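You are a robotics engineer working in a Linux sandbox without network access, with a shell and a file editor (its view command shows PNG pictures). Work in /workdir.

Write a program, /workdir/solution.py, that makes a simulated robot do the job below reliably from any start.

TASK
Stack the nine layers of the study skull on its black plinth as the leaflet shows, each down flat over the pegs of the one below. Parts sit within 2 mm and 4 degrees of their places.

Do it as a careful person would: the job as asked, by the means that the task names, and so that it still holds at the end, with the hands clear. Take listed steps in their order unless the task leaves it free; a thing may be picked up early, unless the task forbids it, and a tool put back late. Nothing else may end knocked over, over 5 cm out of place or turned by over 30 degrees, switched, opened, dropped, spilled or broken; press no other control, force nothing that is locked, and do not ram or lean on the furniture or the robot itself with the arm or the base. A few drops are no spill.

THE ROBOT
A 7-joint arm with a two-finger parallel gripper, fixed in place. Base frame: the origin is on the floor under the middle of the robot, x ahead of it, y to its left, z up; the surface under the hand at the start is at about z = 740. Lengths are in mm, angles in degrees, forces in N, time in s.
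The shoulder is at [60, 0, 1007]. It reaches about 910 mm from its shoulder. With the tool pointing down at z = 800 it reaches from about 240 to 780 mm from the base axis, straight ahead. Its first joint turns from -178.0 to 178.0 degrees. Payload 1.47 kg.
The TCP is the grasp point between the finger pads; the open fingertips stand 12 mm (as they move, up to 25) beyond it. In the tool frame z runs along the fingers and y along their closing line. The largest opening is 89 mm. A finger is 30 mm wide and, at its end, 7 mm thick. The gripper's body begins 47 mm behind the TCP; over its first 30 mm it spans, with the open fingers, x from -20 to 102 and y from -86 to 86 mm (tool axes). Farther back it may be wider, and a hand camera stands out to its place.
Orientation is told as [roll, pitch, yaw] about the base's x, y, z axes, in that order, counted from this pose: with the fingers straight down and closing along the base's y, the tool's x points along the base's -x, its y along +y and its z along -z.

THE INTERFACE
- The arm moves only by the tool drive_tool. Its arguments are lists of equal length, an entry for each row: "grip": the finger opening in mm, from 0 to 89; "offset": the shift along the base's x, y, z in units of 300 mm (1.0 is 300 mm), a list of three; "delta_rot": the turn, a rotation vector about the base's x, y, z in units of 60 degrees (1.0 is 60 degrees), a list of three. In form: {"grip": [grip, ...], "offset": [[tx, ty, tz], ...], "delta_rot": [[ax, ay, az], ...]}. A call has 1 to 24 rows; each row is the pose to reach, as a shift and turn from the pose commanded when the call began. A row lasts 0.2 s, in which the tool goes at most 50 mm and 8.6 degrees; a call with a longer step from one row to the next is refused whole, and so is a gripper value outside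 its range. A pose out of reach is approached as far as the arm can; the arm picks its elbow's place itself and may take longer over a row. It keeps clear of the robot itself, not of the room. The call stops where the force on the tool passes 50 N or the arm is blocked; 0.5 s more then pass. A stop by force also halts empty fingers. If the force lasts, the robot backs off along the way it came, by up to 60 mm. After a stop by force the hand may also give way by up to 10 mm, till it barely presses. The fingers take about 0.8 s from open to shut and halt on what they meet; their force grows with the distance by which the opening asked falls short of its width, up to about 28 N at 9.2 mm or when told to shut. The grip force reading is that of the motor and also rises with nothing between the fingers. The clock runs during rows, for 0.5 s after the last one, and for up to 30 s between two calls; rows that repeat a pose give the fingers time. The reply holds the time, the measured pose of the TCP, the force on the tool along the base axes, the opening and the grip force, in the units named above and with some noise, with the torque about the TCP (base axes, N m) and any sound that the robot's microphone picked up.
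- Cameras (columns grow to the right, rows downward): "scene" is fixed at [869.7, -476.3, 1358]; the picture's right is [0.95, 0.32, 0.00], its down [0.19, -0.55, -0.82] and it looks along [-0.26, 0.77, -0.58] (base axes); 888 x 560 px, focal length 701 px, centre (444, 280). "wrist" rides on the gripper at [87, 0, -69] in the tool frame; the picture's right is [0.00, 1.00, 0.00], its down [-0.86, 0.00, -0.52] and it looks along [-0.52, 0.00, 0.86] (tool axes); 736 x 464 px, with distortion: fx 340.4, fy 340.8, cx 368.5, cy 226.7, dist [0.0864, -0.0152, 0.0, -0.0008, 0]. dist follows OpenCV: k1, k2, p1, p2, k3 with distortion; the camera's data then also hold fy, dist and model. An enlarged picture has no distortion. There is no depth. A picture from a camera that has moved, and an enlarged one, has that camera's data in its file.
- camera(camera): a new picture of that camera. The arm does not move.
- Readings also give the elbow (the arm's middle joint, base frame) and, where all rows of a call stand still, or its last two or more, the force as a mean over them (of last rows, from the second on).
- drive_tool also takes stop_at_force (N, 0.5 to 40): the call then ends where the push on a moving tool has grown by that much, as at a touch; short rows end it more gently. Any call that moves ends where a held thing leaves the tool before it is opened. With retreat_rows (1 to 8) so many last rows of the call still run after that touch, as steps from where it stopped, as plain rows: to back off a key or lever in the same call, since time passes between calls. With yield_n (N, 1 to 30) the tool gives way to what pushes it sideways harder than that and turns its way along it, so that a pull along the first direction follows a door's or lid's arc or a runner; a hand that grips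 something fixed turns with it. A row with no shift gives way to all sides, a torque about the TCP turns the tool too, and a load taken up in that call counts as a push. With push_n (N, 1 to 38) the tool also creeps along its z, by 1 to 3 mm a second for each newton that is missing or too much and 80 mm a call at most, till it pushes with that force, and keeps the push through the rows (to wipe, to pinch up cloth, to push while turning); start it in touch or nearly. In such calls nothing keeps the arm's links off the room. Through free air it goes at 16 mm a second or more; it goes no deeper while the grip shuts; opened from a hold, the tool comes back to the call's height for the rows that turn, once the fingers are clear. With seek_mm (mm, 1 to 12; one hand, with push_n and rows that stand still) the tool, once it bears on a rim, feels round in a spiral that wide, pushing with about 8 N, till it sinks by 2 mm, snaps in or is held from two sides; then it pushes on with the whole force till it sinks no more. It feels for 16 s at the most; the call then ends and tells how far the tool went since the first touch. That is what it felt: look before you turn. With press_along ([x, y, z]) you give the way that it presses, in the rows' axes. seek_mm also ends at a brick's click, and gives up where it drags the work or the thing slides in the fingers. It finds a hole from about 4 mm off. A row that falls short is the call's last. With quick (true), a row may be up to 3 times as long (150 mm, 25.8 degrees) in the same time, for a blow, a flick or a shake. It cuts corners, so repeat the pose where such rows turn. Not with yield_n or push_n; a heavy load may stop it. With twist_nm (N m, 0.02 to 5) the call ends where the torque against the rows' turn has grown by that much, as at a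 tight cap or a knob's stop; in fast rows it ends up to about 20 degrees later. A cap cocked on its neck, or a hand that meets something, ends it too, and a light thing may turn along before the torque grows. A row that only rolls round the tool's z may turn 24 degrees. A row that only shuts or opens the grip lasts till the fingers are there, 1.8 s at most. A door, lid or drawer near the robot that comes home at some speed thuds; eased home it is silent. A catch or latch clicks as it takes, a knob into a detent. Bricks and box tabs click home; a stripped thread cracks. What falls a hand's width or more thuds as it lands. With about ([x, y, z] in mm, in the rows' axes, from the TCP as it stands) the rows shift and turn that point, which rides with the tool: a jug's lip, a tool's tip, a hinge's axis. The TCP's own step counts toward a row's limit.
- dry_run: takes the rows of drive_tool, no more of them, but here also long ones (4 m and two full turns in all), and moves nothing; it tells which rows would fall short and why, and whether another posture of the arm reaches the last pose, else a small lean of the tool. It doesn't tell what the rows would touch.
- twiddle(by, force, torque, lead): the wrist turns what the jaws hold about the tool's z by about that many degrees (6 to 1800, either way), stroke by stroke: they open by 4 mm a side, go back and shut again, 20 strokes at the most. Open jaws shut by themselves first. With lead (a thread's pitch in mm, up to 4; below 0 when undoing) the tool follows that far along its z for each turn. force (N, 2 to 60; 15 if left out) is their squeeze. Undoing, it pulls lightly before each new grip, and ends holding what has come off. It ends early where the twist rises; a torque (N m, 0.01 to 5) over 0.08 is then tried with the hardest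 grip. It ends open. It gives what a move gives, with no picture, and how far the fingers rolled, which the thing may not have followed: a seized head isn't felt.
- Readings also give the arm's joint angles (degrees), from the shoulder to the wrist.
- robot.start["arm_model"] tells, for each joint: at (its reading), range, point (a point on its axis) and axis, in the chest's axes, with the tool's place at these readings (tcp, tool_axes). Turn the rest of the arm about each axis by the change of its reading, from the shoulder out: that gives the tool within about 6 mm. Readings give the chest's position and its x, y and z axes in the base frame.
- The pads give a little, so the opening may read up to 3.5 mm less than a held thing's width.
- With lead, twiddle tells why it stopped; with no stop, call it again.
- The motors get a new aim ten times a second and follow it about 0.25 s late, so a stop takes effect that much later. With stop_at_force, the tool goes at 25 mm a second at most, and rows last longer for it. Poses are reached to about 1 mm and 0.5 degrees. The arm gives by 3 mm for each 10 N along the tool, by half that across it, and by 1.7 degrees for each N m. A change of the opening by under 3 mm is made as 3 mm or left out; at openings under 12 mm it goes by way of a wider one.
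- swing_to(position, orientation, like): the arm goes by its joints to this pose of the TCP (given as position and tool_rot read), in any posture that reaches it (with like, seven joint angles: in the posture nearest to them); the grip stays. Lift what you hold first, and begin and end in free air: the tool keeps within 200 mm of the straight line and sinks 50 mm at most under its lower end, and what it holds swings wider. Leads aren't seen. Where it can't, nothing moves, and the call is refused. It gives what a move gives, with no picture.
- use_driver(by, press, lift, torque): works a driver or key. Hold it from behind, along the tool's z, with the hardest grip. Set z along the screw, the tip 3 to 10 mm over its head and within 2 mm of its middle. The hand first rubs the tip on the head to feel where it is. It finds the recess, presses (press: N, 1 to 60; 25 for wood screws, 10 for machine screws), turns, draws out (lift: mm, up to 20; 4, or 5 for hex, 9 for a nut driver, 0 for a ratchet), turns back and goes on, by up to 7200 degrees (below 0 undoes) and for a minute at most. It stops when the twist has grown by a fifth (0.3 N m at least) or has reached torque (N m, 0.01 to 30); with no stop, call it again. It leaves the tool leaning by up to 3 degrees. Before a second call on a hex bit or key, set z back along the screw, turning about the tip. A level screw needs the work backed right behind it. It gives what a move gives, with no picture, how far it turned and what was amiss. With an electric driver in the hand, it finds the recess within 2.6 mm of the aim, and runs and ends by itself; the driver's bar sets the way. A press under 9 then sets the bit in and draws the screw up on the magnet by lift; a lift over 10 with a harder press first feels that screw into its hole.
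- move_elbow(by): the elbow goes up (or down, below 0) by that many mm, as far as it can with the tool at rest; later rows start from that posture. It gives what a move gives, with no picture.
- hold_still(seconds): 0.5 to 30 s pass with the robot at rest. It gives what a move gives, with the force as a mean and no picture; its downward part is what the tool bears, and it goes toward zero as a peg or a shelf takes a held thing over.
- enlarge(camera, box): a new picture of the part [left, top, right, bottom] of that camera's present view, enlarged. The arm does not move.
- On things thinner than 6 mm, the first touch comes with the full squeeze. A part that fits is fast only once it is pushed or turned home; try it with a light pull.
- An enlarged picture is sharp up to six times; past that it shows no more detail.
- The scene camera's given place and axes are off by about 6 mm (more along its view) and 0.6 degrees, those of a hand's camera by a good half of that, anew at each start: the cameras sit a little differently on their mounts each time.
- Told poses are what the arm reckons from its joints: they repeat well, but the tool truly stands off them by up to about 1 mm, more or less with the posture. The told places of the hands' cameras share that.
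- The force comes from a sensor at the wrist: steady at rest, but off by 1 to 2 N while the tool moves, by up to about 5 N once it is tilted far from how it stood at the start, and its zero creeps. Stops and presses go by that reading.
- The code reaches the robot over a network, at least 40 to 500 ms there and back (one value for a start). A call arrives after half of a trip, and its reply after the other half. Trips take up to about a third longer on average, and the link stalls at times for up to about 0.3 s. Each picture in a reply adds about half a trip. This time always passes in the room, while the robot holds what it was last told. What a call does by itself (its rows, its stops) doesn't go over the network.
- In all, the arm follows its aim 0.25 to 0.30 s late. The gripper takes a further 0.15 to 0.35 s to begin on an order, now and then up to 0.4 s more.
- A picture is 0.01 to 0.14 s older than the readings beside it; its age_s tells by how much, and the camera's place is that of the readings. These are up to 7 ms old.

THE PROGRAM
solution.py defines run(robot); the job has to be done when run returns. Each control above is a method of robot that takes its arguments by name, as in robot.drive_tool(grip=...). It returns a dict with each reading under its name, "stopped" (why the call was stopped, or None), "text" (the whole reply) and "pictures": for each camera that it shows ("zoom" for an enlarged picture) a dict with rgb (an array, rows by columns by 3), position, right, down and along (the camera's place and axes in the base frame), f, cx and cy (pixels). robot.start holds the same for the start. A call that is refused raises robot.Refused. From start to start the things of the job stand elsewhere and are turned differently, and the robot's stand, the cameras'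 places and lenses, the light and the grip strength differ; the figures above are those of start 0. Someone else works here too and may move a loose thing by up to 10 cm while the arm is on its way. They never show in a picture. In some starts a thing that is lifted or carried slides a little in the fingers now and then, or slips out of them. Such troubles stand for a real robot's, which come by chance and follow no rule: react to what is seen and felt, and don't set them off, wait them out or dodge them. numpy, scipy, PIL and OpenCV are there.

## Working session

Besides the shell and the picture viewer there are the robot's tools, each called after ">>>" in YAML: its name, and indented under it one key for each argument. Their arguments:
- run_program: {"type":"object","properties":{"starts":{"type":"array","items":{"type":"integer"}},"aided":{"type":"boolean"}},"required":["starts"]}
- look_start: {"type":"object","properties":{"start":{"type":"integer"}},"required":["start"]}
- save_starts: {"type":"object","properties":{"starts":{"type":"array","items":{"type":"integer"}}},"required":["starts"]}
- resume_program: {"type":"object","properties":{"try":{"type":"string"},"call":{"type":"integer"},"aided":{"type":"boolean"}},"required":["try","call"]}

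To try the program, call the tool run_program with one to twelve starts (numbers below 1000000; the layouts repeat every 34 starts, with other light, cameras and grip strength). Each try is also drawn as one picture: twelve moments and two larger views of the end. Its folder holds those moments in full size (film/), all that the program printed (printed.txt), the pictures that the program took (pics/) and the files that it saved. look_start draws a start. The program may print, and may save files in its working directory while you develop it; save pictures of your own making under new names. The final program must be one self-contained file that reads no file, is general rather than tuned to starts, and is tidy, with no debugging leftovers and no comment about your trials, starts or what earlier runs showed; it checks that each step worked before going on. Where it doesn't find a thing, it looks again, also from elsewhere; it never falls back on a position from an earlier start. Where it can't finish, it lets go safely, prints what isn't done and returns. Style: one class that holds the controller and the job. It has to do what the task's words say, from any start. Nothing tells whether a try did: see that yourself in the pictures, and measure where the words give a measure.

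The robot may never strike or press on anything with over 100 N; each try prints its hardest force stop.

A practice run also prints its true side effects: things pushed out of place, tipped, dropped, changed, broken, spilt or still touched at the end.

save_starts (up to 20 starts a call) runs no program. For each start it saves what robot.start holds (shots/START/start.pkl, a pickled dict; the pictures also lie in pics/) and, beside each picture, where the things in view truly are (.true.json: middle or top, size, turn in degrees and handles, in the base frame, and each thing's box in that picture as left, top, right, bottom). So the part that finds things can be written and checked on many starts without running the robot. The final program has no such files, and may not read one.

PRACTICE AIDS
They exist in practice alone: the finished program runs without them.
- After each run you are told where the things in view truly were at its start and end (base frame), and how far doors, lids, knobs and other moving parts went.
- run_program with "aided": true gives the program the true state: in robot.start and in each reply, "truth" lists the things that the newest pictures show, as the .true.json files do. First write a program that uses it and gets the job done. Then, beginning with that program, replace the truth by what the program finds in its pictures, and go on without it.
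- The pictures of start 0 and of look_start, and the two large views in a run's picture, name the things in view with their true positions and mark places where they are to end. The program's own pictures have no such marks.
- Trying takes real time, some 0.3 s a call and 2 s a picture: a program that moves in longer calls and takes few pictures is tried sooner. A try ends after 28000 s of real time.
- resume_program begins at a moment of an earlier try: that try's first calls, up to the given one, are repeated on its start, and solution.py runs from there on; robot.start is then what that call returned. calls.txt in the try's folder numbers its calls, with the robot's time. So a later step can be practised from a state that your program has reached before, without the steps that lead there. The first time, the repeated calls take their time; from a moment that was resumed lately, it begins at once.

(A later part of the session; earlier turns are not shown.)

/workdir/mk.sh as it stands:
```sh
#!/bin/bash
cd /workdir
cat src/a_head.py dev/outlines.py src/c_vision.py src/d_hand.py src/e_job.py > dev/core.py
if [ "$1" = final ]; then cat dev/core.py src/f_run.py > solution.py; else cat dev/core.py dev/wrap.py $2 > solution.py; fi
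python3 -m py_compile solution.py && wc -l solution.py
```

```bash
cd /workdir && cat src/c_vision.py src/d_hand.py
```

```text
# ---- Geometry

def turn(vector):
    return cv2.Rodrigues(np.radians(np.asarray(vector, float)))[0]


def turn_of(matrix):
    return Rotation.from_matrix(matrix[:3, :3]).as_rotvec(degrees=True)


def frame(rotation=np.eye(3), place=(0, 0, 0)):
    pose = np.eye(4)
    pose[:3, :3], pose[:3, 3] = rotation, place
    return pose


def shift(x=0.0, y=0.0, z=0.0):
    return frame(place=(x, y, z))


def spin(x=0.0, y=0.0, z=0.0):
    return frame(turn((x, y, z)))


def inverse(pose):
    return np.linalg.inv(pose)


def apply(pose, points):
    return np.asarray(points) @ pose[:3, :3].T + pose[:3, 3]


def heading(vector):
    return np.degrees(np.arctan2(vector[1], vector[0]))


def tilt_of(pose):
    return np.degrees(np.arccos(min(abs(pose[2, 2]), 1.0)))


def levelled(pose, z=None):
    return shift(*pose[:2, 3], pose[2, 3] if z is None else z) @ spin(z=heading(pose[:3, 0]))


def difference(a, b):
    """The distance and the angle between two poses."""
    return np.linalg.norm(a[:3, 3] - b[:3, 3]), np.linalg.norm(turn_of(inverse(a) @ b))


def corners(*spans):
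    return np.array(list(product(*spans)), float)


def box_distance(points, low, high):
    """The distance of the nearest point from a box; below zero inside it."""
    out = np.maximum(np.subtract(low, points), np.subtract(points, high))
    return (np.linalg.norm(np.maximum(out, 0), axis=-1) + np.minimum(out.max(-1), 0)).min()


def faces(plane, point):
    """Whether a point sees the upper side of a plane, and not at a grazing angle."""
    local = apply(inverse(plane), point)
    return local[2] > 0.35 * np.linalg.norm(local)


def touching_planes(points, tilt):
    """Planes of one tilt that rest on the points from all sides, each as a pose at its touch."""
    turns = [spin(z=azimuth) @ spin(y=tilt) for azimuth in np.arange(0, 360, 15 / np.sin(np.radians(tilt)))]
    return [shift(*points[(points @ pose[:3, 2]).argmax()]) @ pose for pose in turns]


# ---- Edge models. A row holds a point (x, y, z), the normal (x, y) toward the darker side, the range of
# the sight line's slope along that normal in which the edge shows, and 1 where it is yellow, not bright.

ALWAYS = (-99, 99)


def trace(line, z, slopes=ALWAYS, yellow=0, gap=1.0):
    line = np.asarray(line, float)
    run = np.r_[0, np.cumsum(np.linalg.norm(np.diff(line, axis=0), axis=1))]
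    count = max(int(run[-1] / gap), 1)
    marks = (np.arange(count) + 0.5) * run[-1] / count
    behind, points, ahead = (np.c_[np.interp(marks + d, run, line[:, 0]), np.interp(marks + d, run, line[:, 1])]
                             for d in (-0.5, 0, 0.5))
    along = (ahead - behind) / np.linalg.norm(ahead - behind, axis=1)[:, None]
    return np.c_[points, np.full(count, z), along[:, 1], -along[:, 0], np.tile([*slopes, yellow], (count, 1))]


def ring(x, z, radius, slopes=ALWAYS, yellow=0, count=24):
    """A disc's edge, or with a radius below zero a hole's."""
    angles = np.arange(count) * 2 * np.pi / count
    out = np.c_[np.cos(angles), np.sin(angles)]
    return np.c_[[x, 0] + abs(radius) * out, np.full(count, z), np.sign(radius) * out,
                 np.tile([*slopes, yellow], (count, 1))]


def rectangle(back, front, half):
    return [(back, -half), (front, -half), (front, half), (back, half), (back, -half)]


def peg(x, z, radius=3.0):
    return np.vstack([ring(x, z, radius, (-99, 0), 1), ring(x, z + 2, radius, (-0.1, 0.1), 1, 48)])


def pegs_of(name):
    return () if name == 'crown' else (-7, 29) if LAYERS.index(name) % 2 else (-30, 8)


def layer_model(name):
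    foot_shows = {'forehead': 0.05, 'dome': 0.3, 'crown': 0.8}
    rows = []
    for kind, text in OUTLINES[name].items():
        z, slopes = {'top': (THICKNESS, ALWAYS), 'brim': (THICKNESS, (0.55, 99)),
                     'foot': (0.3 * (name == 'crown'), (-99, foot_shows.get(name)))}[kind]
        for piece in text.split(';'):
            line = np.array([pair.split(',') for pair in piece.split()], float) / 10
            rows.append(trace(line, z, slopes))
            if name not in ('dome', 'crown'):
                rows.append(trace(line[::-1] * [1, -1], z, slopes))
    if name == 'crown':
        rows += [ring(KNOB, z, 6.85, (-0.06, 0.06), 1, 96) for z in (19, 21, 23, 25)]
        rows += [ring(KNOB, 26, 6.7, (0.1, 0.4), 1, 48), ring(KNOB, 29.3, 5.5, (0.5, 99), 1, 48)]
    else:
        holes = (-19, 19) if LAYERS.index(name) % 2 else (-18, 18)
        rows += [ring(x, THICKNESS, -3.3) for x in holes] + [peg(x, THICKNESS) for x in pegs_of(name)]
    return np.vstack(rows)


def pegs_model():
    """What is yellow on the plinth: its pegs, which look slimmer on black, and its label."""
    return np.vstack([peg(-18, 0, 2.6), peg(18, 0, 2.6), trace(rectangle(78.65, 93.6, 35.55), -0.2, yellow=1)])


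def plinth_model():
    body = rectangle(-80.85, 94.8, 54.85)[::-1]
    return np.vstack([trace(body, -1, (-99, -0.08), gap=2), trace(body, 1 - PLINTH_HEIGHT, (0.15, 99), gap=2),
                      pegs_model()])


def leaflet_model():
    """The sheet's border, in a frame at the middle of its foot with x up the sheet."""
    return trace(rectangle(10, 307, 210), 0, gap=5)


def marks_of(name, model):
    """The edges by which a thing is searched for, in a few level planes."""
    if name == 'leaflet':
        back = np.tan(np.radians(LEAFLET_LEAN))
        rows = [trace([(9 * back, 210), (9 * back, -210)], 9, gap=5)]
        rows += [trace([(266 * back, -210), (266 * back, 210)], 266, gap=5)]
        rows += [trace([(z * back + 8 * side, 210 * side), (z * back - 8 * side, 210 * side)], z)
                 for z in (40, 90, 140, 190, 240) for side in (-1, 1)]
        return np.vstack(rows)
    marks = model[(model[:, 5] < -9) & ((model[:, 7] == 0) | (model[:, 6] > 9))]
    return np.vstack([marks, ring(KNOB, 23, 6.9, yellow=1, count=60)]) if name == 'crown' else marks


def all_headings(name, poses):
    """The crown is so nearly round that a search can't tell its heading; it is tried in all."""
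    angles = range(0, 360, 30) if name == 'crown' else [0]
    return [pose @ shift(-3.5) @ spin(z=angle) @ shift(3.5) for pose in poses for angle in angles]


def seat(index):
    """A layer's place in the plinth's frame."""
    return shift(-11.0 * (index % 2), 0, index * THICKNESS)


# ---- Pictures

def make_view(picture, camera):
    rgb = cv2.GaussianBlur(picture['rgb'].astype(np.float32), (0, 0), 0.8)
    red, green, blue = cv2.split(rgb)
    shades = [1.2 * red + 0.3 * green - 0.5 * blue, 255 * (red - blue) / (red + 25)]
    slopes = np.dstack([cv2.Sobel(s, cv2.CV_32F, dx, 1 - dx, scale=1 / 8) for s in shades for dx in (1, 0)])
    free = np.zeros(rgb.shape[:2], np.uint8)
    free[4:-4, 4:-4] = 1
    return SimpleNamespace(camera=camera, f=picture['f'], centre=np.array([picture['cx'], picture['cy']]),
                           shades=shades, slopes=slopes, free=free)


def camera_of(picture):
    left, _, right = np.linalg.svd(np.array([picture['right'], picture['down'], picture['along']]).T)
    return frame(left @ right, picture['position'])


def project(view, points):
    """The pixels of points, and the size of a pixel there."""
    local = (points - view.camera[:3, 3]) @ view.camera[:3, :3]
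    size = np.maximum(local[..., 2], 1.0) / view.f
    return local[..., :2] / size[..., None] + view.centre, size


def sample(image, pixels, mode=cv2.INTER_LINEAR):
    pixels = np.asarray(pixels, np.float32)
    if pixels.ndim == 2:
        return cv2.remap(image, pixels[None], None, mode)[0]
    return cv2.remap(image, pixels, None, mode)


def blank_out(view, points):
    """Leaves out of the view what a convex body with these corners hides."""
    pixels = np.clip(project(view, points)[0], -20000, 20000).astype(np.int32)
    cv2.fillConvexPoly(view.free, cv2.convexHull(pixels), 0)


def find_edges(view, model, pose, reach):
    """Looks across the model's visible edges. Each edge found is a plane through the camera."""
    eye = apply(inverse(pose), view.camera[:3, 3])
    ray = model[:, :3] - eye
    slope = (ray[:, :2] * model[:, 3:5]).sum(1) / np.maximum(-ray[:, 2], 1e-3)
    facing = (slope >= model[:, 5]) & (slope <= model[:, 6])
    points = apply(pose, model[:, :3])
    pixels, size = project(view, points)
    seen = facing & (sample(view.free, pixels, cv2.INTER_NEAREST) > 0)
    if seen.sum() < 20:
        return None
    rows, points, pixels, size = model[seen], points[seen], pixels[seen], size[seen]
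    along = project(view, points + 0.1 * np.c_[-rows[:, 4], rows[:, 3]] @ pose[:3, :2].T)[0] - pixels
    normal = np.c_[-along[:, 1], along[:, 0]] / (np.linalg.norm(along, axis=1)[:, None] + 1e-9)
    half = int(np.clip(reach / np.median(size), 3, 60))
    steps = np.arange(-half - 1, half + 2)
    line = pixels[:, None] + steps[None, :, None] * normal[:, None]
    rise = sample(view.slopes, line)
    rise = np.where(rows[:, 7, None, None] > 0, rise[..., 2:], rise[..., :2])
    fall = -(rise * normal[:, None]).sum(2)
    skew = np.abs(rise[..., 0] * normal[:, None, 1] - rise[..., 1] * normal[:, None, 0])[:, 1:-1]
    before, here, after = fall[:, :-2], fall[:, 1:-1], fall[:, 2:]
    peak = (here >= before) & (here > after) & (here > 1.6 * skew)
    peak &= sample(view.free, line[:, 1:-1], cv2.INTER_NEAREST) > 0
    best = (np.where(peak, here, 0) * np.exp(-(steps[1:-1] / half) ** 2)).argmax(1)
    before, here, after, peak = (a[np.arange(len(best)), best] for a in (before, here, after, peak))
    found = peak & (here > max(1.5, 0.1 * np.percentile(here, 75)))
    if found.sum() < 12:
        return None
    offset = best - half + 0.5 * (before - after) / np.minimum(before - 2 * here + after, -1e-6)
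    edge = (pixels + offset[:, None] * normal - view.centre) / view.f
    planes = np.c_[normal, -(normal * edge).sum(1)]
    planes /= np.linalg.norm(planes, axis=1)[:, None]
    return SimpleNamespace(points=rows[found, :3], planes=planes[found], size=size[found],
                           seen=int(seen.sum()), facing=int(facing.sum()))


def fit(view, model, guess, spread, reaches=(8, 4, 2, 1, 0.8)):
    """Moves the model onto the view's edges. spread: how far the guess may be off in place, height, tilt, yaw.

    The result's support is the share of the visible edges that were met, its score that of all facing ones.
    """
    place, height, tilt, yaw = spread
    prior = 1 / np.array([place, place, height, tilt, tilt, yaw]) ** 2
    pose = guess
    for reach in reaches:
        edges = find_edges(view, model, pose, reach)
        if edges is None:
            return SimpleNamespace(pose=guess, support=0.0, score=0.0)
        planes = edges.planes @ view.camera[:3, :3].T
        for scale in (1.0, 0.6, 0.4, 0.25, 0.25):
            points = apply(pose, edges.points)
            miss = ((points - view.camera[:3, 3]) * planes).sum(1) + 0.15 * edges.size
            width = np.maximum(scale * reach, 0.6 * edges.size)
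            weight = 1 / (1 + (miss / width) ** 2) ** 2 / (2 * width) ** 2
            effect = np.c_[planes, np.radians(np.cross(points - pose[:3, 3], planes))]
            drift = np.r_[pose[:3, 3] - guess[:3, 3], turn_of(pose[:3, :3] @ guess[:3, :3].T)]
            step = -np.linalg.solve(effect.T @ (effect * weight[:, None]) + np.diag(prior),
                                    effect.T @ (weight * miss) + prior * drift)
            pose = frame(turn(step[3:]) @ pose[:3, :3], pose[:3, 3] + step[:3])
    met = np.abs(miss) < np.maximum(0.35, 0.8 * edges.size)
    return SimpleNamespace(pose=pose, support=met.sum() / edges.seen, score=met.sum() / edges.facing,
                           points=edges.points[met], planes=edges.planes[met], size=edges.size[met])


def shows_brass(view, model, pose):
    """Whether a layer's pegs or knob show against its bone, as they do when it lies right side up."""
    inside = model[:, :3] - 1.5 * np.c_[model[:, 3:5], np.zeros(len(model))]
    yellow = sample(view.shades[1], project(view, apply(pose, inside))[0])
    brass = model[:, 7] > 0
    return np.percentile(yellow[brass], 75) - np.median(yellow[~brass]) > 60


def search(view, marks, plane, radius, angles, cell, count):
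    """The best poses for a model's marks, shifted within a plane by up to radius and turned by the angles."""
    extent = np.abs(marks[:, :2]).max()
    side = fft.next_fast_len(int(2 * (radius + extent) / cell))
    axis = (np.arange(side) - side // 2) * cell
    x, y = np.meshgrid(axis, axis)
    levels = []
    for z, yellow in np.unique(marks[:, [2, 7]], axis=0):
        pixels, size = project(view, apply(plane, np.dstack([x, y, np.full_like(x, z)])))
        free = cv2.erode(sample(view.free, pixels, cv2.INTER_NEAREST), np.ones((5, 5)))
        if not free.any():
            continue
        shade = cv2.GaussianBlur(view.shades[int(yellow)], (0, 0), 0.4 * cell / np.median(size[free > 0]))
        rise_y, rise_x = np.gradient(cv2.GaussianBlur(sample(shade, pixels), (0, 0), 0.7))
        fall = -(rise_x + 1j * rise_y) * free
        rows = marks[(marks[:, 2] == z) & (marks[:, 7] == yellow)]
        levels.append((fft.fft2((fall / (np.abs(fall) + 8)).astype(np.complex64)),
                       (rows[:, 0] + 1j * rows[:, 1]) / cell, rows[:, 3] + 1j * rows[:, 4]))
    best, best_angle = np.zeros((side, side)), np.zeros((side, side))
    for angle in angles if levels else ():
        rotor, total = np.exp(1j * np.radians(angle)), 0
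        for spectrum, points, normals in levels:
            stamp = np.zeros((side, side), np.complex64)
            at = points * rotor
            np.add.at(stamp, (np.rint(at.imag).astype(int), np.rint(at.real).astype(int)), normals * rotor)
            total = total + spectrum * np.conj(fft.fft2(stamp))
        score = fft.ifft2(total).real
        best_angle[score > best] = angle
        best = np.maximum(best, score)
    best[np.hypot(x, y) > radius] = 0
    poses = []
    while len(poses) < count and best.max() > 0:
        top = np.unravel_index(best.argmax(), best.shape)
        poses.append(plane @ shift(x[top], y[top]) @ spin(z=best_angle[top]))
        best[np.hypot(x - x[top], y - y[top]) < 8 * cell] = 0
    return poses


# ---- The hand

DOWN = np.diag([-1.0, 1, -1, 1])
OUTWARD = np.diag([1.0, -1, -1, 1])
WIDE = 89.0

# Where the fingers may take a layer: its width there, the best x, the ends of the slots beside its bar, and
# how low the tips go.
HOLDS = {
    'chin': (72, 22, (0, 0), 3.5), 'lower teeth': (14, -16.5, (-32, 0), 4.5),
    'upper teeth': (14, -14, (-54, 18), 4.0), 'cheek': (14, -4, (-46, 28), 3.5), 'eye': (14, -12, (-57, 33), 3.5),
    'brow': (14, 0, (-43, 28), 3.5), 'forehead': (14, -14, (-43, 17), 3.5), 'dome': (14, 9.3, (-6, 24), 5.3),
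    'crown': (14, KNOB, (0, 0), 17.5)}
SHORT_SLOTS = ('lower teeth', 'dome')


def hand_boxes(opening):
    """The spans of the finger links, the gripper's body, the camera and the wrist, in the tool's frame."""
    links = 53 + 0.38 * opening
    return (((-12, 12), (-links, links), (-100, -36)), ((-25, 25), (-52, 52), (-160, -48)),
            ((-60, 45), (-45, 45), (-240, -83)), ((70, 115), (-50, 50), (-100, -55)),
            ((-60, 60), (-60, 60), (-320, -240)))


def hand_corners(opening):
    return np.vstack([corners(*spans) for spans in hand_boxes(opening)])


def hand_room(points, opening):
    """The gap between the hand behind its fingers and points in the tool's frame."""
    return min(box_distance(points, *zip(*spans)) for spans in hand_boxes(opening))


def tip_length(opening):
    """How far the fingertips stand beyond the TCP."""
    return np.sqrt(55 ** 2 - (opening / 2 - 9) ** 2) - 30


def finger_room(points, opening):
    """The gap between the fingers and points in the tool's frame."""
    points = np.c_[points[:, 0], np.abs(points[:, 1]) - opening / 2, points[:, 2] - tip_length(opening)]
    return min(box_distance(points, (-16, 0, -60), (16, 7, 0)), box_distance(points, (-9, 0, -60), (9, 13, -9.5)))


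def fingers_at(floor, pitch, opening):
    """The tool's pose, leaning toward x, with the lowest corner of the fingertips at the height floor."""
    height = floor + 15 * np.sin(np.radians(pitch))
    return shift(z=height) @ spin(y=-pitch) @ OUTWARD @ shift(z=-tip_length(opening))


def holds_of(name, model):
    """The ways to hold a layer, each with the tool's pose in the layer's frame.

    A peg can be pinched from any side, which serves to fetch a layer but is not firm enough to stack it.
    """
    width, best, (first, last), floor = HOLDS[name]
    outline = model[(model[:, 7] == 0) & (np.abs(model[:, 1]) > 5), :2]
    walls = np.vstack([np.c_[outline, np.full(len(outline), z)] for z in (3, 7, THICKNESS)])
    holds = []
    for yaw, pitch in product(range(0, 360, 30 if name == 'crown' else 180), (0, 8, 16, 24, 30, 36)):
        past_lowest_corner = 15 * np.cos(np.radians(pitch)) * np.cos(np.radians(yaw))
        for x in (best, *(np.arange(first, last, 4.0) + past_lowest_corner)):
            tool = shift(x) @ spin(z=yaw) @ fingers_at(floor, pitch, width)
            if name in ('chin', 'crown'):
                room, opening = 3.0, width + 14
            else:
                room, opening = max((finger_room(apply(inverse(tool), walls), w), w) for w in (17, 18, 20, 22, 24))
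            if room > 0.6:
                cost = pitch + 0.3 * abs(x - best) + 4 * max(2.5 - room, 0)
                holds.append(SimpleNamespace(tool=tool, x=x, opening=opening, width=width, firm=True, cost=cost))
    for x, yaw, pitch in product(pegs_of(name), range(0, 360, 20), (0, 24, 30, 36, 42)):
        beyond = 15 * np.cos(np.radians(pitch)) - 1 if pitch else 0
        tool = shift(x) @ spin(z=yaw) @ shift(beyond) @ fingers_at(THICKNESS, pitch, 6)
        cost = 40 + pitch + 0.3 * abs(x - best)
        holds.append(SimpleNamespace(tool=tool, x=x, opening=12, width=6, firm=False, cost=cost))
    return holds


def blend(a, b, share):
    rotation = turn(share * turn_of(b[:3, :3] @ a[:3, :3].T)) @ a[:3, :3]
    return frame(rotation, a[:3, 3] + share * (b[:3, 3] - a[:3, 3]))
```

```bash
cd /workdir && cp -r src src_v7 && ./mk.sh final && awk 'length>120' solution.py | wc -l && grep -n "truth\|open(\|pickle\|import os" solution.py; cp solution.py final_v2.py
```

```text
1244 solution.py
0
```

>>> run_program:
  starts: [238,239,240,241,242,243,244,245,246,247,248,249]

```text
start 238: the program ran to its end; ended at 452 s after 231 calls; force stops 0; side effects: none; picture: runs/034_start238/film.png
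truly, at the start (base frame, mm): skull plinth middle [637.0, 255.0, 751.0], turned -47.0 degrees; chin layer middle [667.0, 85.0, 757.0], turned -47.0 degrees; lower teeth layer middle [512.0, 467.0, 757.0], turned -58.0 degrees; upper teeth layer middle [873.0, 115.0, 757.0], turned -47.0 degrees; cheek layer middle [796.0, 204.0, 757.0], turned -47.0 degrees; eye layer middle [387.0, 245.0, 757.0], turned 46.0 degrees; brow layer middle [744.0, -4.0, 757.0], turned -47.0 degrees; forehead layer middle [430.0, 593.0, 757.0], turned -23.0 degrees; dome layer middle [215.0, 418.0, 754.0], turned -77.0 degrees; crown layer middle [340.0, 515.0, 762.0], turned 30.0 degrees; layer board middle [771.0, 101.0, 744.0], turned -47.0 degrees
truly, at the end (base frame, mm): skull plinth middle [637.0, 255.0, 751.0], turned -47.0 degrees; chin layer middle [636.0, 255.0, 765.0], turned -47.0 degrees; lower teeth layer middle [642.0, 260.0, 776.0], turned -47.0 degrees; upper teeth layer middle [646.0, 264.0, 787.0], turned -47.0 degrees; cheek layer middle [649.0, 266.0, 799.0], turned -47.0 degrees; eye layer middle [651.0, 268.0, 810.0], turned -47.0 degrees; brow layer middle [651.0, 268.0, 821.0], turned -47.0 degrees; forehead layer middle [653.0, 270.0, 832.0], turned -47.0 degrees; dome layer middle [650.0, 268.0, 842.0], turned -47.0 degrees; crown layer middle [645.0, 264.0, 860.0], turned -46.0 degrees; skull leaflet middle [818.0, 498.0, 873.0], turned -40.0 degrees; layer board middle [771.0, 101.0, 744.0], turned -47.0 degrees; skull board middle [392.0, 415.0, 744.0], turned -43.0 degrees
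All nine layers are stacked.

start 239: the program ran to its end; ended at 565 s after 263 calls; force stops 0; side effects: none; picture: runs/034_start239/film.png
truly, at the start (base frame, mm): skull plinth middle [606.0, 258.0, 751.0], turned 128.0 degrees; chin layer middle [683.0, 75.0, 757.0], turned -44.0 degrees; lower teeth layer middle [493.0, 450.0, 757.0], turned -44.0 degrees; upper teeth layer middle [888.0, 116.0, 757.0], turned -44.0 degrees; cheek layer middle [802.0, 205.0, 757.0], turned 118.0 degrees; eye layer middle [393.0, 293.0, 757.0], turned 122.0 degrees; brow layer middle [753.0, -37.0, 757.0], turned -68.0 degrees; forehead layer middle [425.0, 593.0, 757.0], turned -123.0 degrees; dome layer middle [254.0, 387.0, 756.0], turned -164.0 degrees; crown layer middle [357.0, 485.0, 762.0], turned 32.0 degrees; skull board middle [390.0, 430.0, 744.0], turned -44.0 degrees; yellow t-shirt middle [246.0, 718.0, 775.0], its own corners (two of the hem, then the upper outer ends) [[186.0, 743.0, 741.0], [255.0, 740.0, 741.0], [311.0, 637.0, 742.0], [235.0, 673.0, 741.0]], the middle of its top edge [242.0, 692.0, 817.0], 17% lying open
truly, at the end (base frame, mm): skull plinth middle [606.0, 258.0, 751.0], turned 128.0 degrees; chin layer middle [607.0, 259.0, 765.0], turned 128.0 degrees; lower teeth layer middle [601.0, 254.0, 776.0], turned 128.0 degrees; upper teeth layer middle [597.0, 251.0, 787.0], turned 128.0 degrees; cheek layer middle [593.0, 248.0, 799.0], turned 128.0 degrees; eye layer middle [591.0, 246.0, 810.0], turned 128.0 degrees; brow layer middle [592.0, 247.0, 821.0], turned 128.0 degrees; forehead layer middle [590.0, 245.0, 832.0], turned 129.0 degrees; dome layer middle [592.0, 247.0, 842.0], turned 129.0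 degrees; crown layer middle [598.0, 252.0, 860.0], turned 129.0 degrees; skull leaflet middle [833.0, 479.0, 873.0], turned -43.0 degrees; layer board middle [787.0, 97.0, 744.0], turned -44.0 degrees; skull board middle [390.0, 430.0, 744.0], turned -44.0 degrees
All nine layers are stacked.

start 240: the program ran to its end; ended at 529 s after 245 calls; force stops 0; side effects: none; picture: runs/034_start240/film.png
truly, at the start (base frame, mm): skull plinth middle [585.0, 320.0, 751.0], turned -78.0 degrees; chin layer middle [603.0, 93.0, 757.0], turned -45.0 degrees; lower teeth layer middle [477.0, 465.0, 757.0], turned -45.0 degrees; upper teeth layer middle [835.0, 117.0, 757.0], turned 93.0 degrees; cheek layer middle [728.0, 217.0, 757.0], turned -45.0 degrees; eye layer middle [339.0, 318.0, 757.0], turned -124.0 degrees; brow layer middle [684.0, 7.0, 757.0], turned -45.0 degrees; forehead layer middle [456.0, 649.0, 754.0], turned -70.0 degrees; dome layer middle [195.0, 442.0, 755.0], turned 162.0 degrees; crown layer middle [276.0, 571.0, 754.0], turned -83.0 degrees; skull board middle [375.0, 445.0, 744.0], turned -45.0 degrees; layer board middle [707.0, 113.0, 744.0], turned -45.0 degrees
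truly, at the end (base frame, mm): skull plinth middle [585.0, 320.0, 751.0], turned -78.0 degrees; chin layer middle [584.0, 320.0, 765.0], turned -78.0 degrees; lower teeth layer middle [591.0, 322.0, 776.0], turned -78.0 degrees; upper teeth layer middle [596.0, 323.0, 787.0], turned -78.0 degrees; cheek layer middle [601.0, 324.0, 799.0], turned -78.0 degrees; eye layer middle [604.0, 325.0, 810.0], turned -78.0 degrees; brow layer middle [603.0, 325.0, 821.0], turned -78.0 degrees; forehead layer middle [606.0, 325.0, 832.0], turned -78.0 degrees; dome layer middle [603.0, 324.0, 842.0], turned -79.0 degrees; crown layer middle [596.0, 323.0, 860.0], turned -79.0 degrees; skull leaflet middle [756.0, 526.0, 873.0], turned -54.0 degrees; layer board middle [707.0, 113.0, 744.0], turned -45.0 degrees; skull board middle [375.0, 445.0, 744.0], turned -45.0 degrees
All nine layers are stacked.

start 241: the program ran to its end; ended at 459 s after 217 calls; force stops 0; side effects: none; picture: runs/034_start241/film.png
truly, at the start (base frame, mm): skull plinth middle [539.0, -184.0, 751.0], turned -10.0 degrees; chin layer middle [394.0, -365.0, 757.0], turned -89.0 degrees; lower teeth layer middle [566.0, -9.0, 757.0], turned -92.0 degrees; upper teeth layer middle [569.0, -479.0, 757.0], turned -89.0 degrees; cheek layer middle [570.0, -361.0, 757.0], turned -89.0 degrees; eye layer middle [373.0, -18.0, 757.0], turned 29.0 degrees; brow layer middle [436.0, -503.0, 757.0], turned -4.0 degrees; forehead layer middle [655.0, 107.0, 757.0], turned -68.0 degrees; dome layer middle [439.0, 135.0, 756.0], turned -1.0 degrees; crown layer middle [529.0, 102.0, 762.0], turned -128.0 degrees; skull board middle [483.0, 53.0, 744.0], turned -92.0 degrees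; yellow t-shirt middle [582.0, 384.0, 775.0], its own corners (two of the hem, then the upper outer ends) [[557.0, 444.0, 741.0], [604.0, 393.0, 741.0], [570.0, 281.0, 742.0], [542.0, 360.0, 741.0]], the middle of its top edge [561.0, 369.0, 817.0], 17% lying open
truly, at the end (base frame, mm): skull plinth middle [539.0, -184.0, 751.0], turned -10.0 degrees; chin layer middle [539.0, -186.0, 765.0], turned -10.0 degrees; lower teeth layer middle [540.0, -178.0, 776.0], turned -10.0 degrees; upper teeth layer middle [541.0, -173.0, 787.0], turned -10.0 degrees; cheek layer middle [542.0, -168.0, 799.0], turned -10.0 degrees; eye layer middle [543.0, -165.0, 810.0], turned -11.0 degrees; brow layer middle [542.0, -166.0, 821.0], turned -10.0 degrees; forehead layer middle [544.0, -163.0, 832.0], turned -10.0 degrees; dome layer middle [543.0, -167.0, 842.0], turned -10.0 degrees; crown layer middle [542.0, -174.0, 860.0], turned -9.0 degrees; skull leaflet middle [839.0, -211.0, 873.0], turned -81.0 degrees; skull board middle [483.0, 53.0, 744.0], turned -92.0 degrees; layer board middle [484.0, -422.0, 744.0], turned -89.0 degrees
All nine layers are stacked.

start 242: the program ran to its end; ended at 429 s after 221 calls; force stops 0; side effects: none; picture: runs/034_start242/film.png
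truly, at the start (base frame, mm): skull plinth middle [519.0, 188.0, 751.0], turned -86.0 degrees; chin layer middle [603.0, 22.0, 757.0], turned -45.0 degrees; lower teeth layer middle [468.0, 398.0, 757.0], turned -45.0 degrees; upper teeth layer middle [808.0, 60.0, 757.0], turned -45.0 degrees; cheek layer middle [728.0, 146.0, 757.0], turned -45.0 degrees; eye layer middle [322.0, 312.0, 757.0], turned 72.0 degrees; brow layer middle [701.0, -55.0, 757.0], turned 119.0 degrees; forehead layer middle [413.0, 532.0, 757.0], turned -105.0 degrees; dome layer middle [193.0, 399.0, 754.0], turned 64.0 degrees; crown layer middle [262.0, 474.0, 759.0], turned -49.0 degrees
truly, at the end (base frame, mm): skull plinth middle [519.0, 188.0, 751.0], turned -86.0 degrees; chin layer middle [518.0, 188.0, 765.0], turned -86.0 degrees; lower teeth layer middle [526.0, 189.0, 776.0], turned -86.0 degrees; upper teeth layer middle [531.0, 189.0, 787.0], turned -85.0 degrees; cheek layer middle [535.0, 189.0, 799.0], turned -86.0 degrees; eye layer middle [538.0, 190.0, 810.0], turned -85.0 degrees; brow layer middle [537.0, 189.0, 821.0], turned -85.0 degrees; forehead layer middle [540.0, 189.0, 832.0], turned -85.0 degrees; dome layer middle [537.0, 189.0, 842.0], turned -85.0 degrees; crown layer middle [530.0, 188.0, 860.0], turned -85.0 degrees; layer board middle [707.0, 42.0, 744.0], turned -45.0 degrees; skull board middle [365.0, 380.0, 744.0], turned -45.0 degrees; skull leaflet middle [729.0, 527.0, 873.0], turned -33.0 degrees
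All nine layers are stacked.

start 243: the program ran to its end; ended at 616 s after 285 calls; force stops 0; side effects: none; picture: runs/034_start243/film.png
truly, at the start (base frame, mm): skull plinth middle [632.0, 298.0, 751.0], turned 105.0 degrees; chin layer middle [638.0, 57.0, 757.0], turned -45.0 degrees; lower teeth layer middle [507.0, 433.0, 757.0], turned -48.0 degrees; upper teeth layer middle [893.0, 111.0, 757.0], turned -91.0 degrees; cheek layer middle [763.0, 182.0, 757.0], turned -45.0 degrees; eye layer middle [381.0, 301.0, 757.0], turned 142.0 degrees; brow layer middle [779.0, -16.0, 757.0], turned 97.0 degrees; forehead layer middle [481.0, 592.0, 757.0], turned -1.0 degrees; dome layer middle [310.0, 541.0, 753.0], turned -119.0 degrees; crown layer middle [338.0, 413.0, 762.0], turned 60.0 degrees; skull board middle [404.0, 420.0, 744.0], turned -48.0 degrees; skull leaflet middle [795.0, 470.0, 873.0], turned -47.0 degrees; layer board middle [742.0, 78.0, 744.0], turned -45.0 degrees
truly, at the end (base frame, mm): skull plinth middle [632.0, 299.0, 751.0], turned 107.0 degrees; chin layer middle [633.0, 300.0, 765.0], turned 107.0 degrees; lower teeth layer middle [625.0, 297.0, 776.0], turned 107.0 degrees; upper teeth layer middle [621.0, 296.0, 787.0], turned 107.0 degrees; cheek layer middle [617.0, 294.0, 799.0], turned 107.0 degrees; eye layer middle [615.0, 293.0, 810.0], turned 107.0 degrees; brow layer middle [615.0, 294.0, 821.0], turned 107.0 degrees; forehead layer middle [612.0, 293.0, 832.0], turned 107.0 degrees; dome layer middle [615.0, 294.0, 842.0], turned 107.0 degrees; crown layer middle [621.0, 296.0, 860.0], turned 108.0 degrees; skull leaflet middle [795.0, 470.0, 873.0], turned -47.0 degrees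; layer board middle [742.0, 78.0, 744.0], turned -45.0 degrees; skull board middle [404.0, 420.0, 744.0], turned -48.0 degrees
Trouble: the lower teeth layer has slipped out of the fingers.
Trouble: the brow layer has slipped out of the fingers.
All nine layers are stacked.

start 244: the program ran to its end; ended at 579 s after 298 calls; force stops 0; side effects: none; picture: runs/034_start244/film.png
truly, at the start (base frame, mm): skull plinth middle [469.0, -123.0, 751.0], turned -93.0 degrees; chin layer middle [392.0, -261.0, 757.0], turned -90.0 degrees; lower teeth layer middle [585.0, 82.0, 757.0], turned 149.0 degrees; upper teeth layer middle [592.0, -402.0, 757.0], turned 2.0 degrees; cheek layer middle [568.0, -261.0, 757.0], turned -90.0 degrees; eye layer middle [393.0, 67.0, 757.0], turned -65.0 degrees; brow layer middle [388.0, -379.0, 757.0], turned -90.0 degrees; forehead layer middle [593.0, 265.0, 757.0], turned 108.0 degrees; dome layer middle [352.0, 213.0, 756.0], turned -88.0 degrees; crown layer middle [356.0, 307.0, 754.0], turned 130.0 degrees; skull board middle [475.0, 157.0, 744.0], turned -88.0 degrees
truly, at the end (base frame, mm): skull plinth middle [469.0, -123.0, 751.0], turned -93.0 degrees; chin layer middle [467.0, -123.0, 765.0], turned -93.0 degrees; lower teeth layer middle [475.0, -123.0, 776.0], turned -93.0 degrees; upper teeth layer middle [480.0, -123.0, 787.0], turned -93.0 degrees; cheek layer middle [484.0, -124.0, 799.0], turned -93.0 degrees; eye layer middle [488.0, -123.0, 810.0], turned -93.0 degrees; brow layer middle [487.0, -123.0, 821.0], turned -93.0 degrees; forehead layer middle [491.0, -124.0, 832.0], turned -93.0 degrees; dome layer middle [487.0, -124.0, 842.0], turned -93.0 degrees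; crown layer middle [480.0, -124.0, 860.0], turned -93.0 degrees; layer board middle [480.0, -320.0, 744.0], turned -90.0 degrees; skull leaflet middle [827.0, -56.0, 873.0], turned -96.0 degrees; skull board middle [475.0, 157.0, 744.0], turned -88.0 degrees
Trouble: the brow layer has slipped out of the fingers.
All nine layers are stacked.

start 245: the program ran to its end; ended at 510 s after 247 calls; force stops 0; side effects: none; picture: runs/034_start245/film.png
truly, at the start (base frame, mm): skull plinth middle [500.0, -203.0, 751.0], turned -103.0 degrees; chin layer middle [387.0, -369.0, 757.0], turned -89.0 degrees; lower teeth layer middle [587.0, -32.0, 757.0], turned -144.0 degrees; upper teeth layer middle [593.0, -512.0, 757.0], turned 145.0 degrees; cheek layer middle [563.0, -367.0, 757.0], turned -89.0 degrees; eye layer middle [362.0, -26.0, 757.0], turned 151.0 degrees; brow layer middle [384.0, -487.0, 757.0], turned -89.0 degrees; forehead layer middle [581.0, 186.0, 755.0], turned -78.0 degrees; dome layer middle [333.0, 107.0, 756.0], turned -90.0 degrees; crown layer middle [362.0, 210.0, 754.0], turned -130.0 degrees; skull board middle [455.0, 48.0, 744.0], turned -90.0 degrees; layer board middle [476.0, -427.0, 744.0], turned -89.0 degrees; skull leaflet middle [790.0, -163.0, 873.0], turned -87.0 degrees
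truly, at the end (base frame, mm): skull plinth middle [500.0, -203.0, 751.0], turned -103.0 degrees; chin layer middle [498.0, -203.0, 765.0], turned -103.0 degrees; lower teeth layer middle [506.0, -205.0, 776.0], turned -103.0 degrees; upper teeth layer middle [511.0, -206.0, 787.0], turned -103.0 degrees; cheek layer middle [516.0, -207.0, 799.0], turned -103.0 degrees; eye layer middle [519.0, -207.0, 810.0], turned -103.0 degrees; brow layer middle [518.0, -206.0, 821.0], turned -103.0 degrees; forehead layer middle [521.0, -208.0, 832.0], turned -103.0 degrees; dome layer middle [518.0, -207.0, 842.0], turned -102.0 degrees; crown layer middle [511.0, -206.0, 860.0], turned -101.0 degrees; skull leaflet middle [790.0, -163.0, 873.0], turned -87.0 degrees; layer board middle [476.0, -427.0, 744.0], turned -89.0 degrees; skull board middle [455.0, 48.0, 744.0], turned -90.0 degrees
Trouble: the fingers did not get hold of the cheek layer.
All nine layers are stacked.

start 246: the program ran to its end; ended at 517 s after 226 calls; force stops 0; side effects: none; picture: runs/034_start246/film.png
truly, at the start (base frame, mm): skull plinth middle [512.0, -101.0, 751.0], turned -74.0 degrees; chin layer middle [365.0, -265.0, 757.0], turned -91.0 degrees; lower teeth layer middle [513.0, 81.0, 757.0], turned 100.0 degrees; upper teeth layer middle [535.0, -387.0, 757.0], turned -91.0 degrees; cheek layer middle [541.0, -269.0, 757.0], turned -91.0 degrees; eye layer middle [311.0, 89.0, 757.0], turned 24.0 degrees; brow layer middle [339.0, -380.0, 757.0], turned 77.0 degrees; forehead layer middle [629.0, 231.0, 754.0], turned -20.0 degrees; dome layer middle [303.0, 236.0, 756.0], turned -93.0 degrees; crown layer middle [400.0, 266.0, 762.0], turned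 74.0 degrees; layer board middle [452.0, -326.0, 744.0], turned -91.0 degrees
truly, at the end (base frame, mm): skull plinth middle [512.0, -101.0, 751.0], turned -74.0 degrees; chin layer middle [511.0, -101.0, 765.0], turned -74.0 degrees; lower teeth layer middle [519.0, -99.0, 776.0], turned -74.0 degrees; upper teeth layer middle [524.0, -97.0, 787.0], turned -74.0 degrees; cheek layer middle [528.0, -96.0, 799.0], turned -74.0 degrees; eye layer middle [531.0, -96.0, 810.0], turned -74.0 degrees; brow layer middle [530.0, -96.0, 821.0], turned -74.0 degrees; forehead layer middle [533.0, -95.0, 832.0], turned -74.0 degrees; dome layer middle [530.0, -96.0, 842.0], turned -73.0 degrees; crown layer middle [523.0, -98.0, 860.0], turned -73.0 degrees; skull leaflet middle [786.0, -83.0, 873.0], turned -88.0 degrees; layer board middle [452.0, -326.0, 744.0], turned -91.0 degrees; skull board middle [421.0, 170.0, 744.0], turned -93.0 degrees
All nine layers are stacked.

start 247: the program ran to its end; ended at 587 s after 247 calls; force stops 0; side effects: none; picture: runs/034_start247/film.png
truly, at the start (base frame, mm): skull plinth middle [480.0, -231.0, 751.0], turned 169.0 degrees; chin layer middle [392.0, -411.0, 757.0], turned -90.0 degrees; lower teeth layer middle [610.0, -69.0, 757.0], turned -80.0 degrees; upper teeth layer middle [548.0, -561.0, 757.0], turned -160.0 degrees; cheek layer middle [568.0, -411.0, 757.0], turned -90.0 degrees; eye layer middle [392.0, -59.0, 757.0], turned -90.0 degrees; brow layer middle [383.0, -548.0, 757.0], turned 129.0 degrees; forehead layer middle [613.0, 118.0, 757.0], turned 134.0 degrees; dome layer middle [358.0, 59.0, 756.0], turned -90.0 degrees; crown layer middle [489.0, 151.0, 754.0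], turned -68.0 degrees; skull board middle [480.0, 0.0, 744.0], turned -90.0 degrees
truly, at the end (base frame, mm): skull plinth middle [480.0, -231.0, 751.0], turned 169.0 degrees; upper teeth layer middle [478.0, -242.0, 787.0], turned 169.0 degrees; cheek layer middle [477.0, -246.0, 799.0], turned 169.0 degrees; eye layer middle [476.0, -249.0, 810.0], turned 169.0 degrees; brow layer middle [476.0, -248.0, 821.0], turned 169.0 degrees; forehead layer middle [476.0, -251.0, 832.0], turned 169.0 degrees; dome layer middle [477.0, -248.0, 842.0], turned 169.0 degrees; crown layer middle [478.0, -242.0, 860.0], turned 170.0 degrees; layer board middle [480.0, -470.0, 744.0], turned -90.0 degrees; skull board middle [480.0, 0.0, 744.0], turned -90.0 degrees; skull leaflet middle [807.0, -144.0, 873.0], turned -91.0 degrees
Trouble: the chin layer has slipped out of the fingers.
Trouble: the dome layer has slipped out of the fingers.
Trouble: the dome layer has slipped out of the fingers.
All nine layers are stacked.

start 248: the program ran to its end; ended at 638 s after 260 calls; force stops 0; side effects: none; picture: runs/034_start248/film.png
truly, at the start (base frame, mm): skull plinth middle [575.0, -91.0, 751.0], turned 117.0 degrees; chin layer middle [396.0, -264.0, 757.0], turned -93.0 degrees; lower teeth layer middle [625.0, 78.0, 757.0], turned -89.0 degrees; upper teeth layer middle [565.0, -408.0, 757.0], turned 60.0 degrees; cheek layer middle [571.0, -273.0, 757.0], turned -93.0 degrees; eye layer middle [387.0, 84.0, 757.0], turned 68.0 degrees; brow layer middle [392.0, -405.0, 757.0], turned -83.0 degrees; forehead layer middle [594.0, 246.0, 757.0], turned 103.0 degrees; dome layer middle [351.0, 288.0, 754.0], turned -8.0 degrees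; crown layer middle [475.0, 257.0, 762.0], turned -93.0 degrees; layer board middle [481.0, -328.0, 744.0], turned -93.0 degrees
truly, at the end (base frame, mm): skull plinth middle [575.0, -91.0, 751.0], turned 117.0 degrees; chin layer middle [577.0, -90.0, 765.0], turned 117.0 degrees; lower teeth layer middle [570.0, -94.0, 776.0], turned 117.0 degrees; upper teeth layer middle [566.0, -96.0, 787.0], turned 117.0 degrees; cheek layer middle [561.0, -98.0, 799.0], turned 117.0 degrees; eye layer middle [558.0, -100.0, 810.0], turned 117.0 degrees; brow layer middle [559.0, -99.0, 821.0], turned 117.0 degrees; forehead layer middle [557.0, -100.0, 832.0], turned 117.0 degrees; dome layer middle [559.0, -99.0, 842.0], turned 118.0 degrees; crown layer middle [565.0, -96.0, 860.0], turned 118.0 degrees; skull leaflet middle [828.0, -106.0, 873.0], turned -84.0 degrees; layer board middle [481.0, -328.0, 744.0], turned -93.0 degrees; skull board middle [480.0, 150.0, 744.0], turned -90.0 degrees
Trouble: the chin layer has slipped out of the fingers.
All nine layers are stacked.

start 249: the program ran to its end; ended at 617 s after 276 calls; force stops 0; side effects: none; picture: runs/034_start249/film.png
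truly, at the start (base frame, mm): skull plinth middle [446.0, -169.0, 751.0], turned -89.0 degrees; chin layer middle [365.0, -378.0, 757.0], turned -89.0 degrees; lower teeth layer middle [581.0, 5.0, 757.0], turned 88.0 degrees; upper teeth layer middle [541.0, -511.0, 757.0], turned -49.0 degrees; cheek layer middle [541.0, -373.0, 757.0], turned -89.0 degrees; eye layer middle [369.0, -19.0, 757.0], turned 43.0 degrees; brow layer middle [334.0, -492.0, 757.0], turned 85.0 degrees; forehead layer middle [550.0, 193.0, 754.0], turned -115.0 degrees; dome layer middle [308.0, 109.0, 756.0], turned -90.0 degrees; crown layer middle [359.0, 210.0, 754.0], turned -135.0 degrees; layer board middle [454.0, -434.0, 744.0], turned -89.0 degrees
truly, at the end (base frame, mm): skull plinth middle [446.0, -169.0, 751.0], turned -89.0 degrees; chin layer middle [444.0, -169.0, 765.0], turned -90.0 degrees; lower teeth layer middle [452.0, -169.0, 776.0], turned -89.0 degrees; upper teeth layer middle [457.0, -168.0, 787.0], turned -89.0 degrees; cheek layer middle [462.0, -168.0, 799.0], turned -89.0 degrees; eye layer middle [465.0, -168.0, 810.0], turned -89.0 degrees; brow layer middle [464.0, -168.0, 821.0], turned -89.0 degrees; forehead layer middle [467.0, -169.0, 832.0], turned -89.0 degrees; dome layer middle [464.0, -169.0, 842.0], turned -88.0 degrees; crown layer middle [457.0, -169.0, 860.0], turned -88.0 degrees; skull board middle [430.0, 50.0, 744.0], turned -90.0 degrees; skull leaflet middle [794.0, -200.0, 873.0], turned -93.0 degrees; layer board middle [454.0, -434.0, 744.0], turned -89.0 degrees
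All nine layers are stacked.
```

```bash
cd /workdir && ls runs/034_start247 && cat > dev/chk.py <<'E'
import sys, numpy as np
EXP=[1.5,-6.5,-11.2,-15.8,-18.7,-18,-21,-17.8,-11.2]
for line in sys.stdin:
    if not line.strip(): continue
    s,rest=line.split(':'); parts=[p.split() for p in rest.split(';')]
    px,py,pa=map(float,parts[0]); a=np.radians(pa-90); out=[]; ang=[]
    for e,p in zip(EXP,parts[1:]):
        if not p: out.append(np.nan); continue
        x,y,t=map(float,p); out.append(np.hypot(x-px-e*np.cos(a),y-py-e*np.sin(a))); ang.append(abs((t-pa+180)%360-180))
    print(s,np.round(out,1),'max',round(np.nanmax(out),1),'deg',max(ang))
E
python3 dev/chk.py <<'E'
238: 637 255 -47;636 255 -47;642 260 -47;646 264 -47;649 266 -47;651 268 -47;651 268 -47;653 270 -47;650 268 -47;645 264 -46
239: 606 258 128;607 259 128;601 254 128;597 251 128;593 248 128;591 246 128;592 247 128;590 245 129;592 247 129;598 252 129
240: 585 320 -78;584 320 -78;591 322 -78;596 323 -78;601 324 -78;604 325 -78;603 325 -78;606 325 -78;603 324 -79;596 323 -79
241: 539 -184 -10;539 -186 -10;540 -178 -10;541 -173 -10;542 -168 -10;543 -165 -11;542 -166 -10;544 -163 -10;543 -167 -10;542 -174 -9
242: 519 188 -86;518 188 -86;526 189 -86;531 189 -85;535 189 -86;538 190 -85;537 189 -85;540 189 -85;537 189 -85;530 188 -85
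243: 632 299 107;633 300 107;625 297 107;621 296 107;617 294 107;615 293 107;615 294 107;612 293 107;615 294 107;621 296 108
244: 469 -123 -93;467 -123 -93;475 -123 -93;480 -123 -93;484 -124 -93;488 -123 -93;487 -123 -93;491 -124 -93;487 -124 -93;480 -124 -93
245: 500 -203 -103;498 -203 -103;506 -205 -103;511 -206 -103;516 -207 -103;519 -207 -103;518 -206 -103;521 -208 -103;518 -207 -102;511 -206 -101
246: 512 -101 -74;511 -101 -74;519 -99 -74;524 -97 -74;528 -96 -74;531 -96 -74;530 -96 -74;533 -95 -74;530 -96 -73;523 -98 -73
247: 480 -231 169;;;478 -242 169;477 -246 169;476 -249 169;476 -248 169;476 -251 169;477 -248 169;478 -242 170
248: 575 -91 117;577 -90 117;570 -94 117;566 -96 117;561 -98 117;558 -100 117;559 -99 117;557 -100 117;559 -99 118;565 -96 118
249: 446 -169 -89;444 -169 -90;452 -169 -89;457 -168 -89;462 -168 -89;465 -168 -89;464 -168 -89;467 -169 -89;464 -169 -88;457 -169 -88
E
```

```text
calls.txt
film
film.png
pics
printed.txt
solution.py
238 [1.  0.6 1.6 0.5 0.4 1.1 0.9 0.9 1.4] max 1.6 deg 1.0
239 [0.2 0.1 0.2 0.6 0.6 0.2 0.6 0.  1.2] max 1.2 deg 1.0
240 [0.6 0.7 0.7 0.9 1.3 1.3 0.8 0.7 0.7] max 1.3 deg 1.0
241 [0.6 0.4 0.1 0.5 1.  0.3 1.4 1.1 1.5] max 1.5 deg 1.0
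242 [0.5 0.8 0.9 0.3 0.8 0.3 0.5 0.3 0.8] max 0.9 deg 1.0
243 [0.7 0.8 0.4 0.4 1.  0.3 0.2 0.2 0.4] max 1.0 deg 1.0
244 [0.5 0.6 0.6 0.8 1.  0.9 1.  0.2 0.5] max 1.0 deg 0.0
245 [0.6 0.6 0.5 0.8 0.8 1.1 0.6 0.7 0.5] max 1.1 deg 2.0
246 [0.6 0.8 1.5 1.  1.  0.7 0.8 0.9 0.2] max 1.5 deg 1.0
247 [nan nan 0.1 0.5 0.6 0.9 0.6 0.6 0.1] max 0.9 deg 1.0
248 [0.7 0.8 1.  0.2 0.6 0.2 0.9 0.2 0.1] max 1.0 deg 1.0
249 [0.5 0.5 0.8 0.8 0.7 0.7 0.4 0.4 0.3] max 0.8 deg 1.0
```

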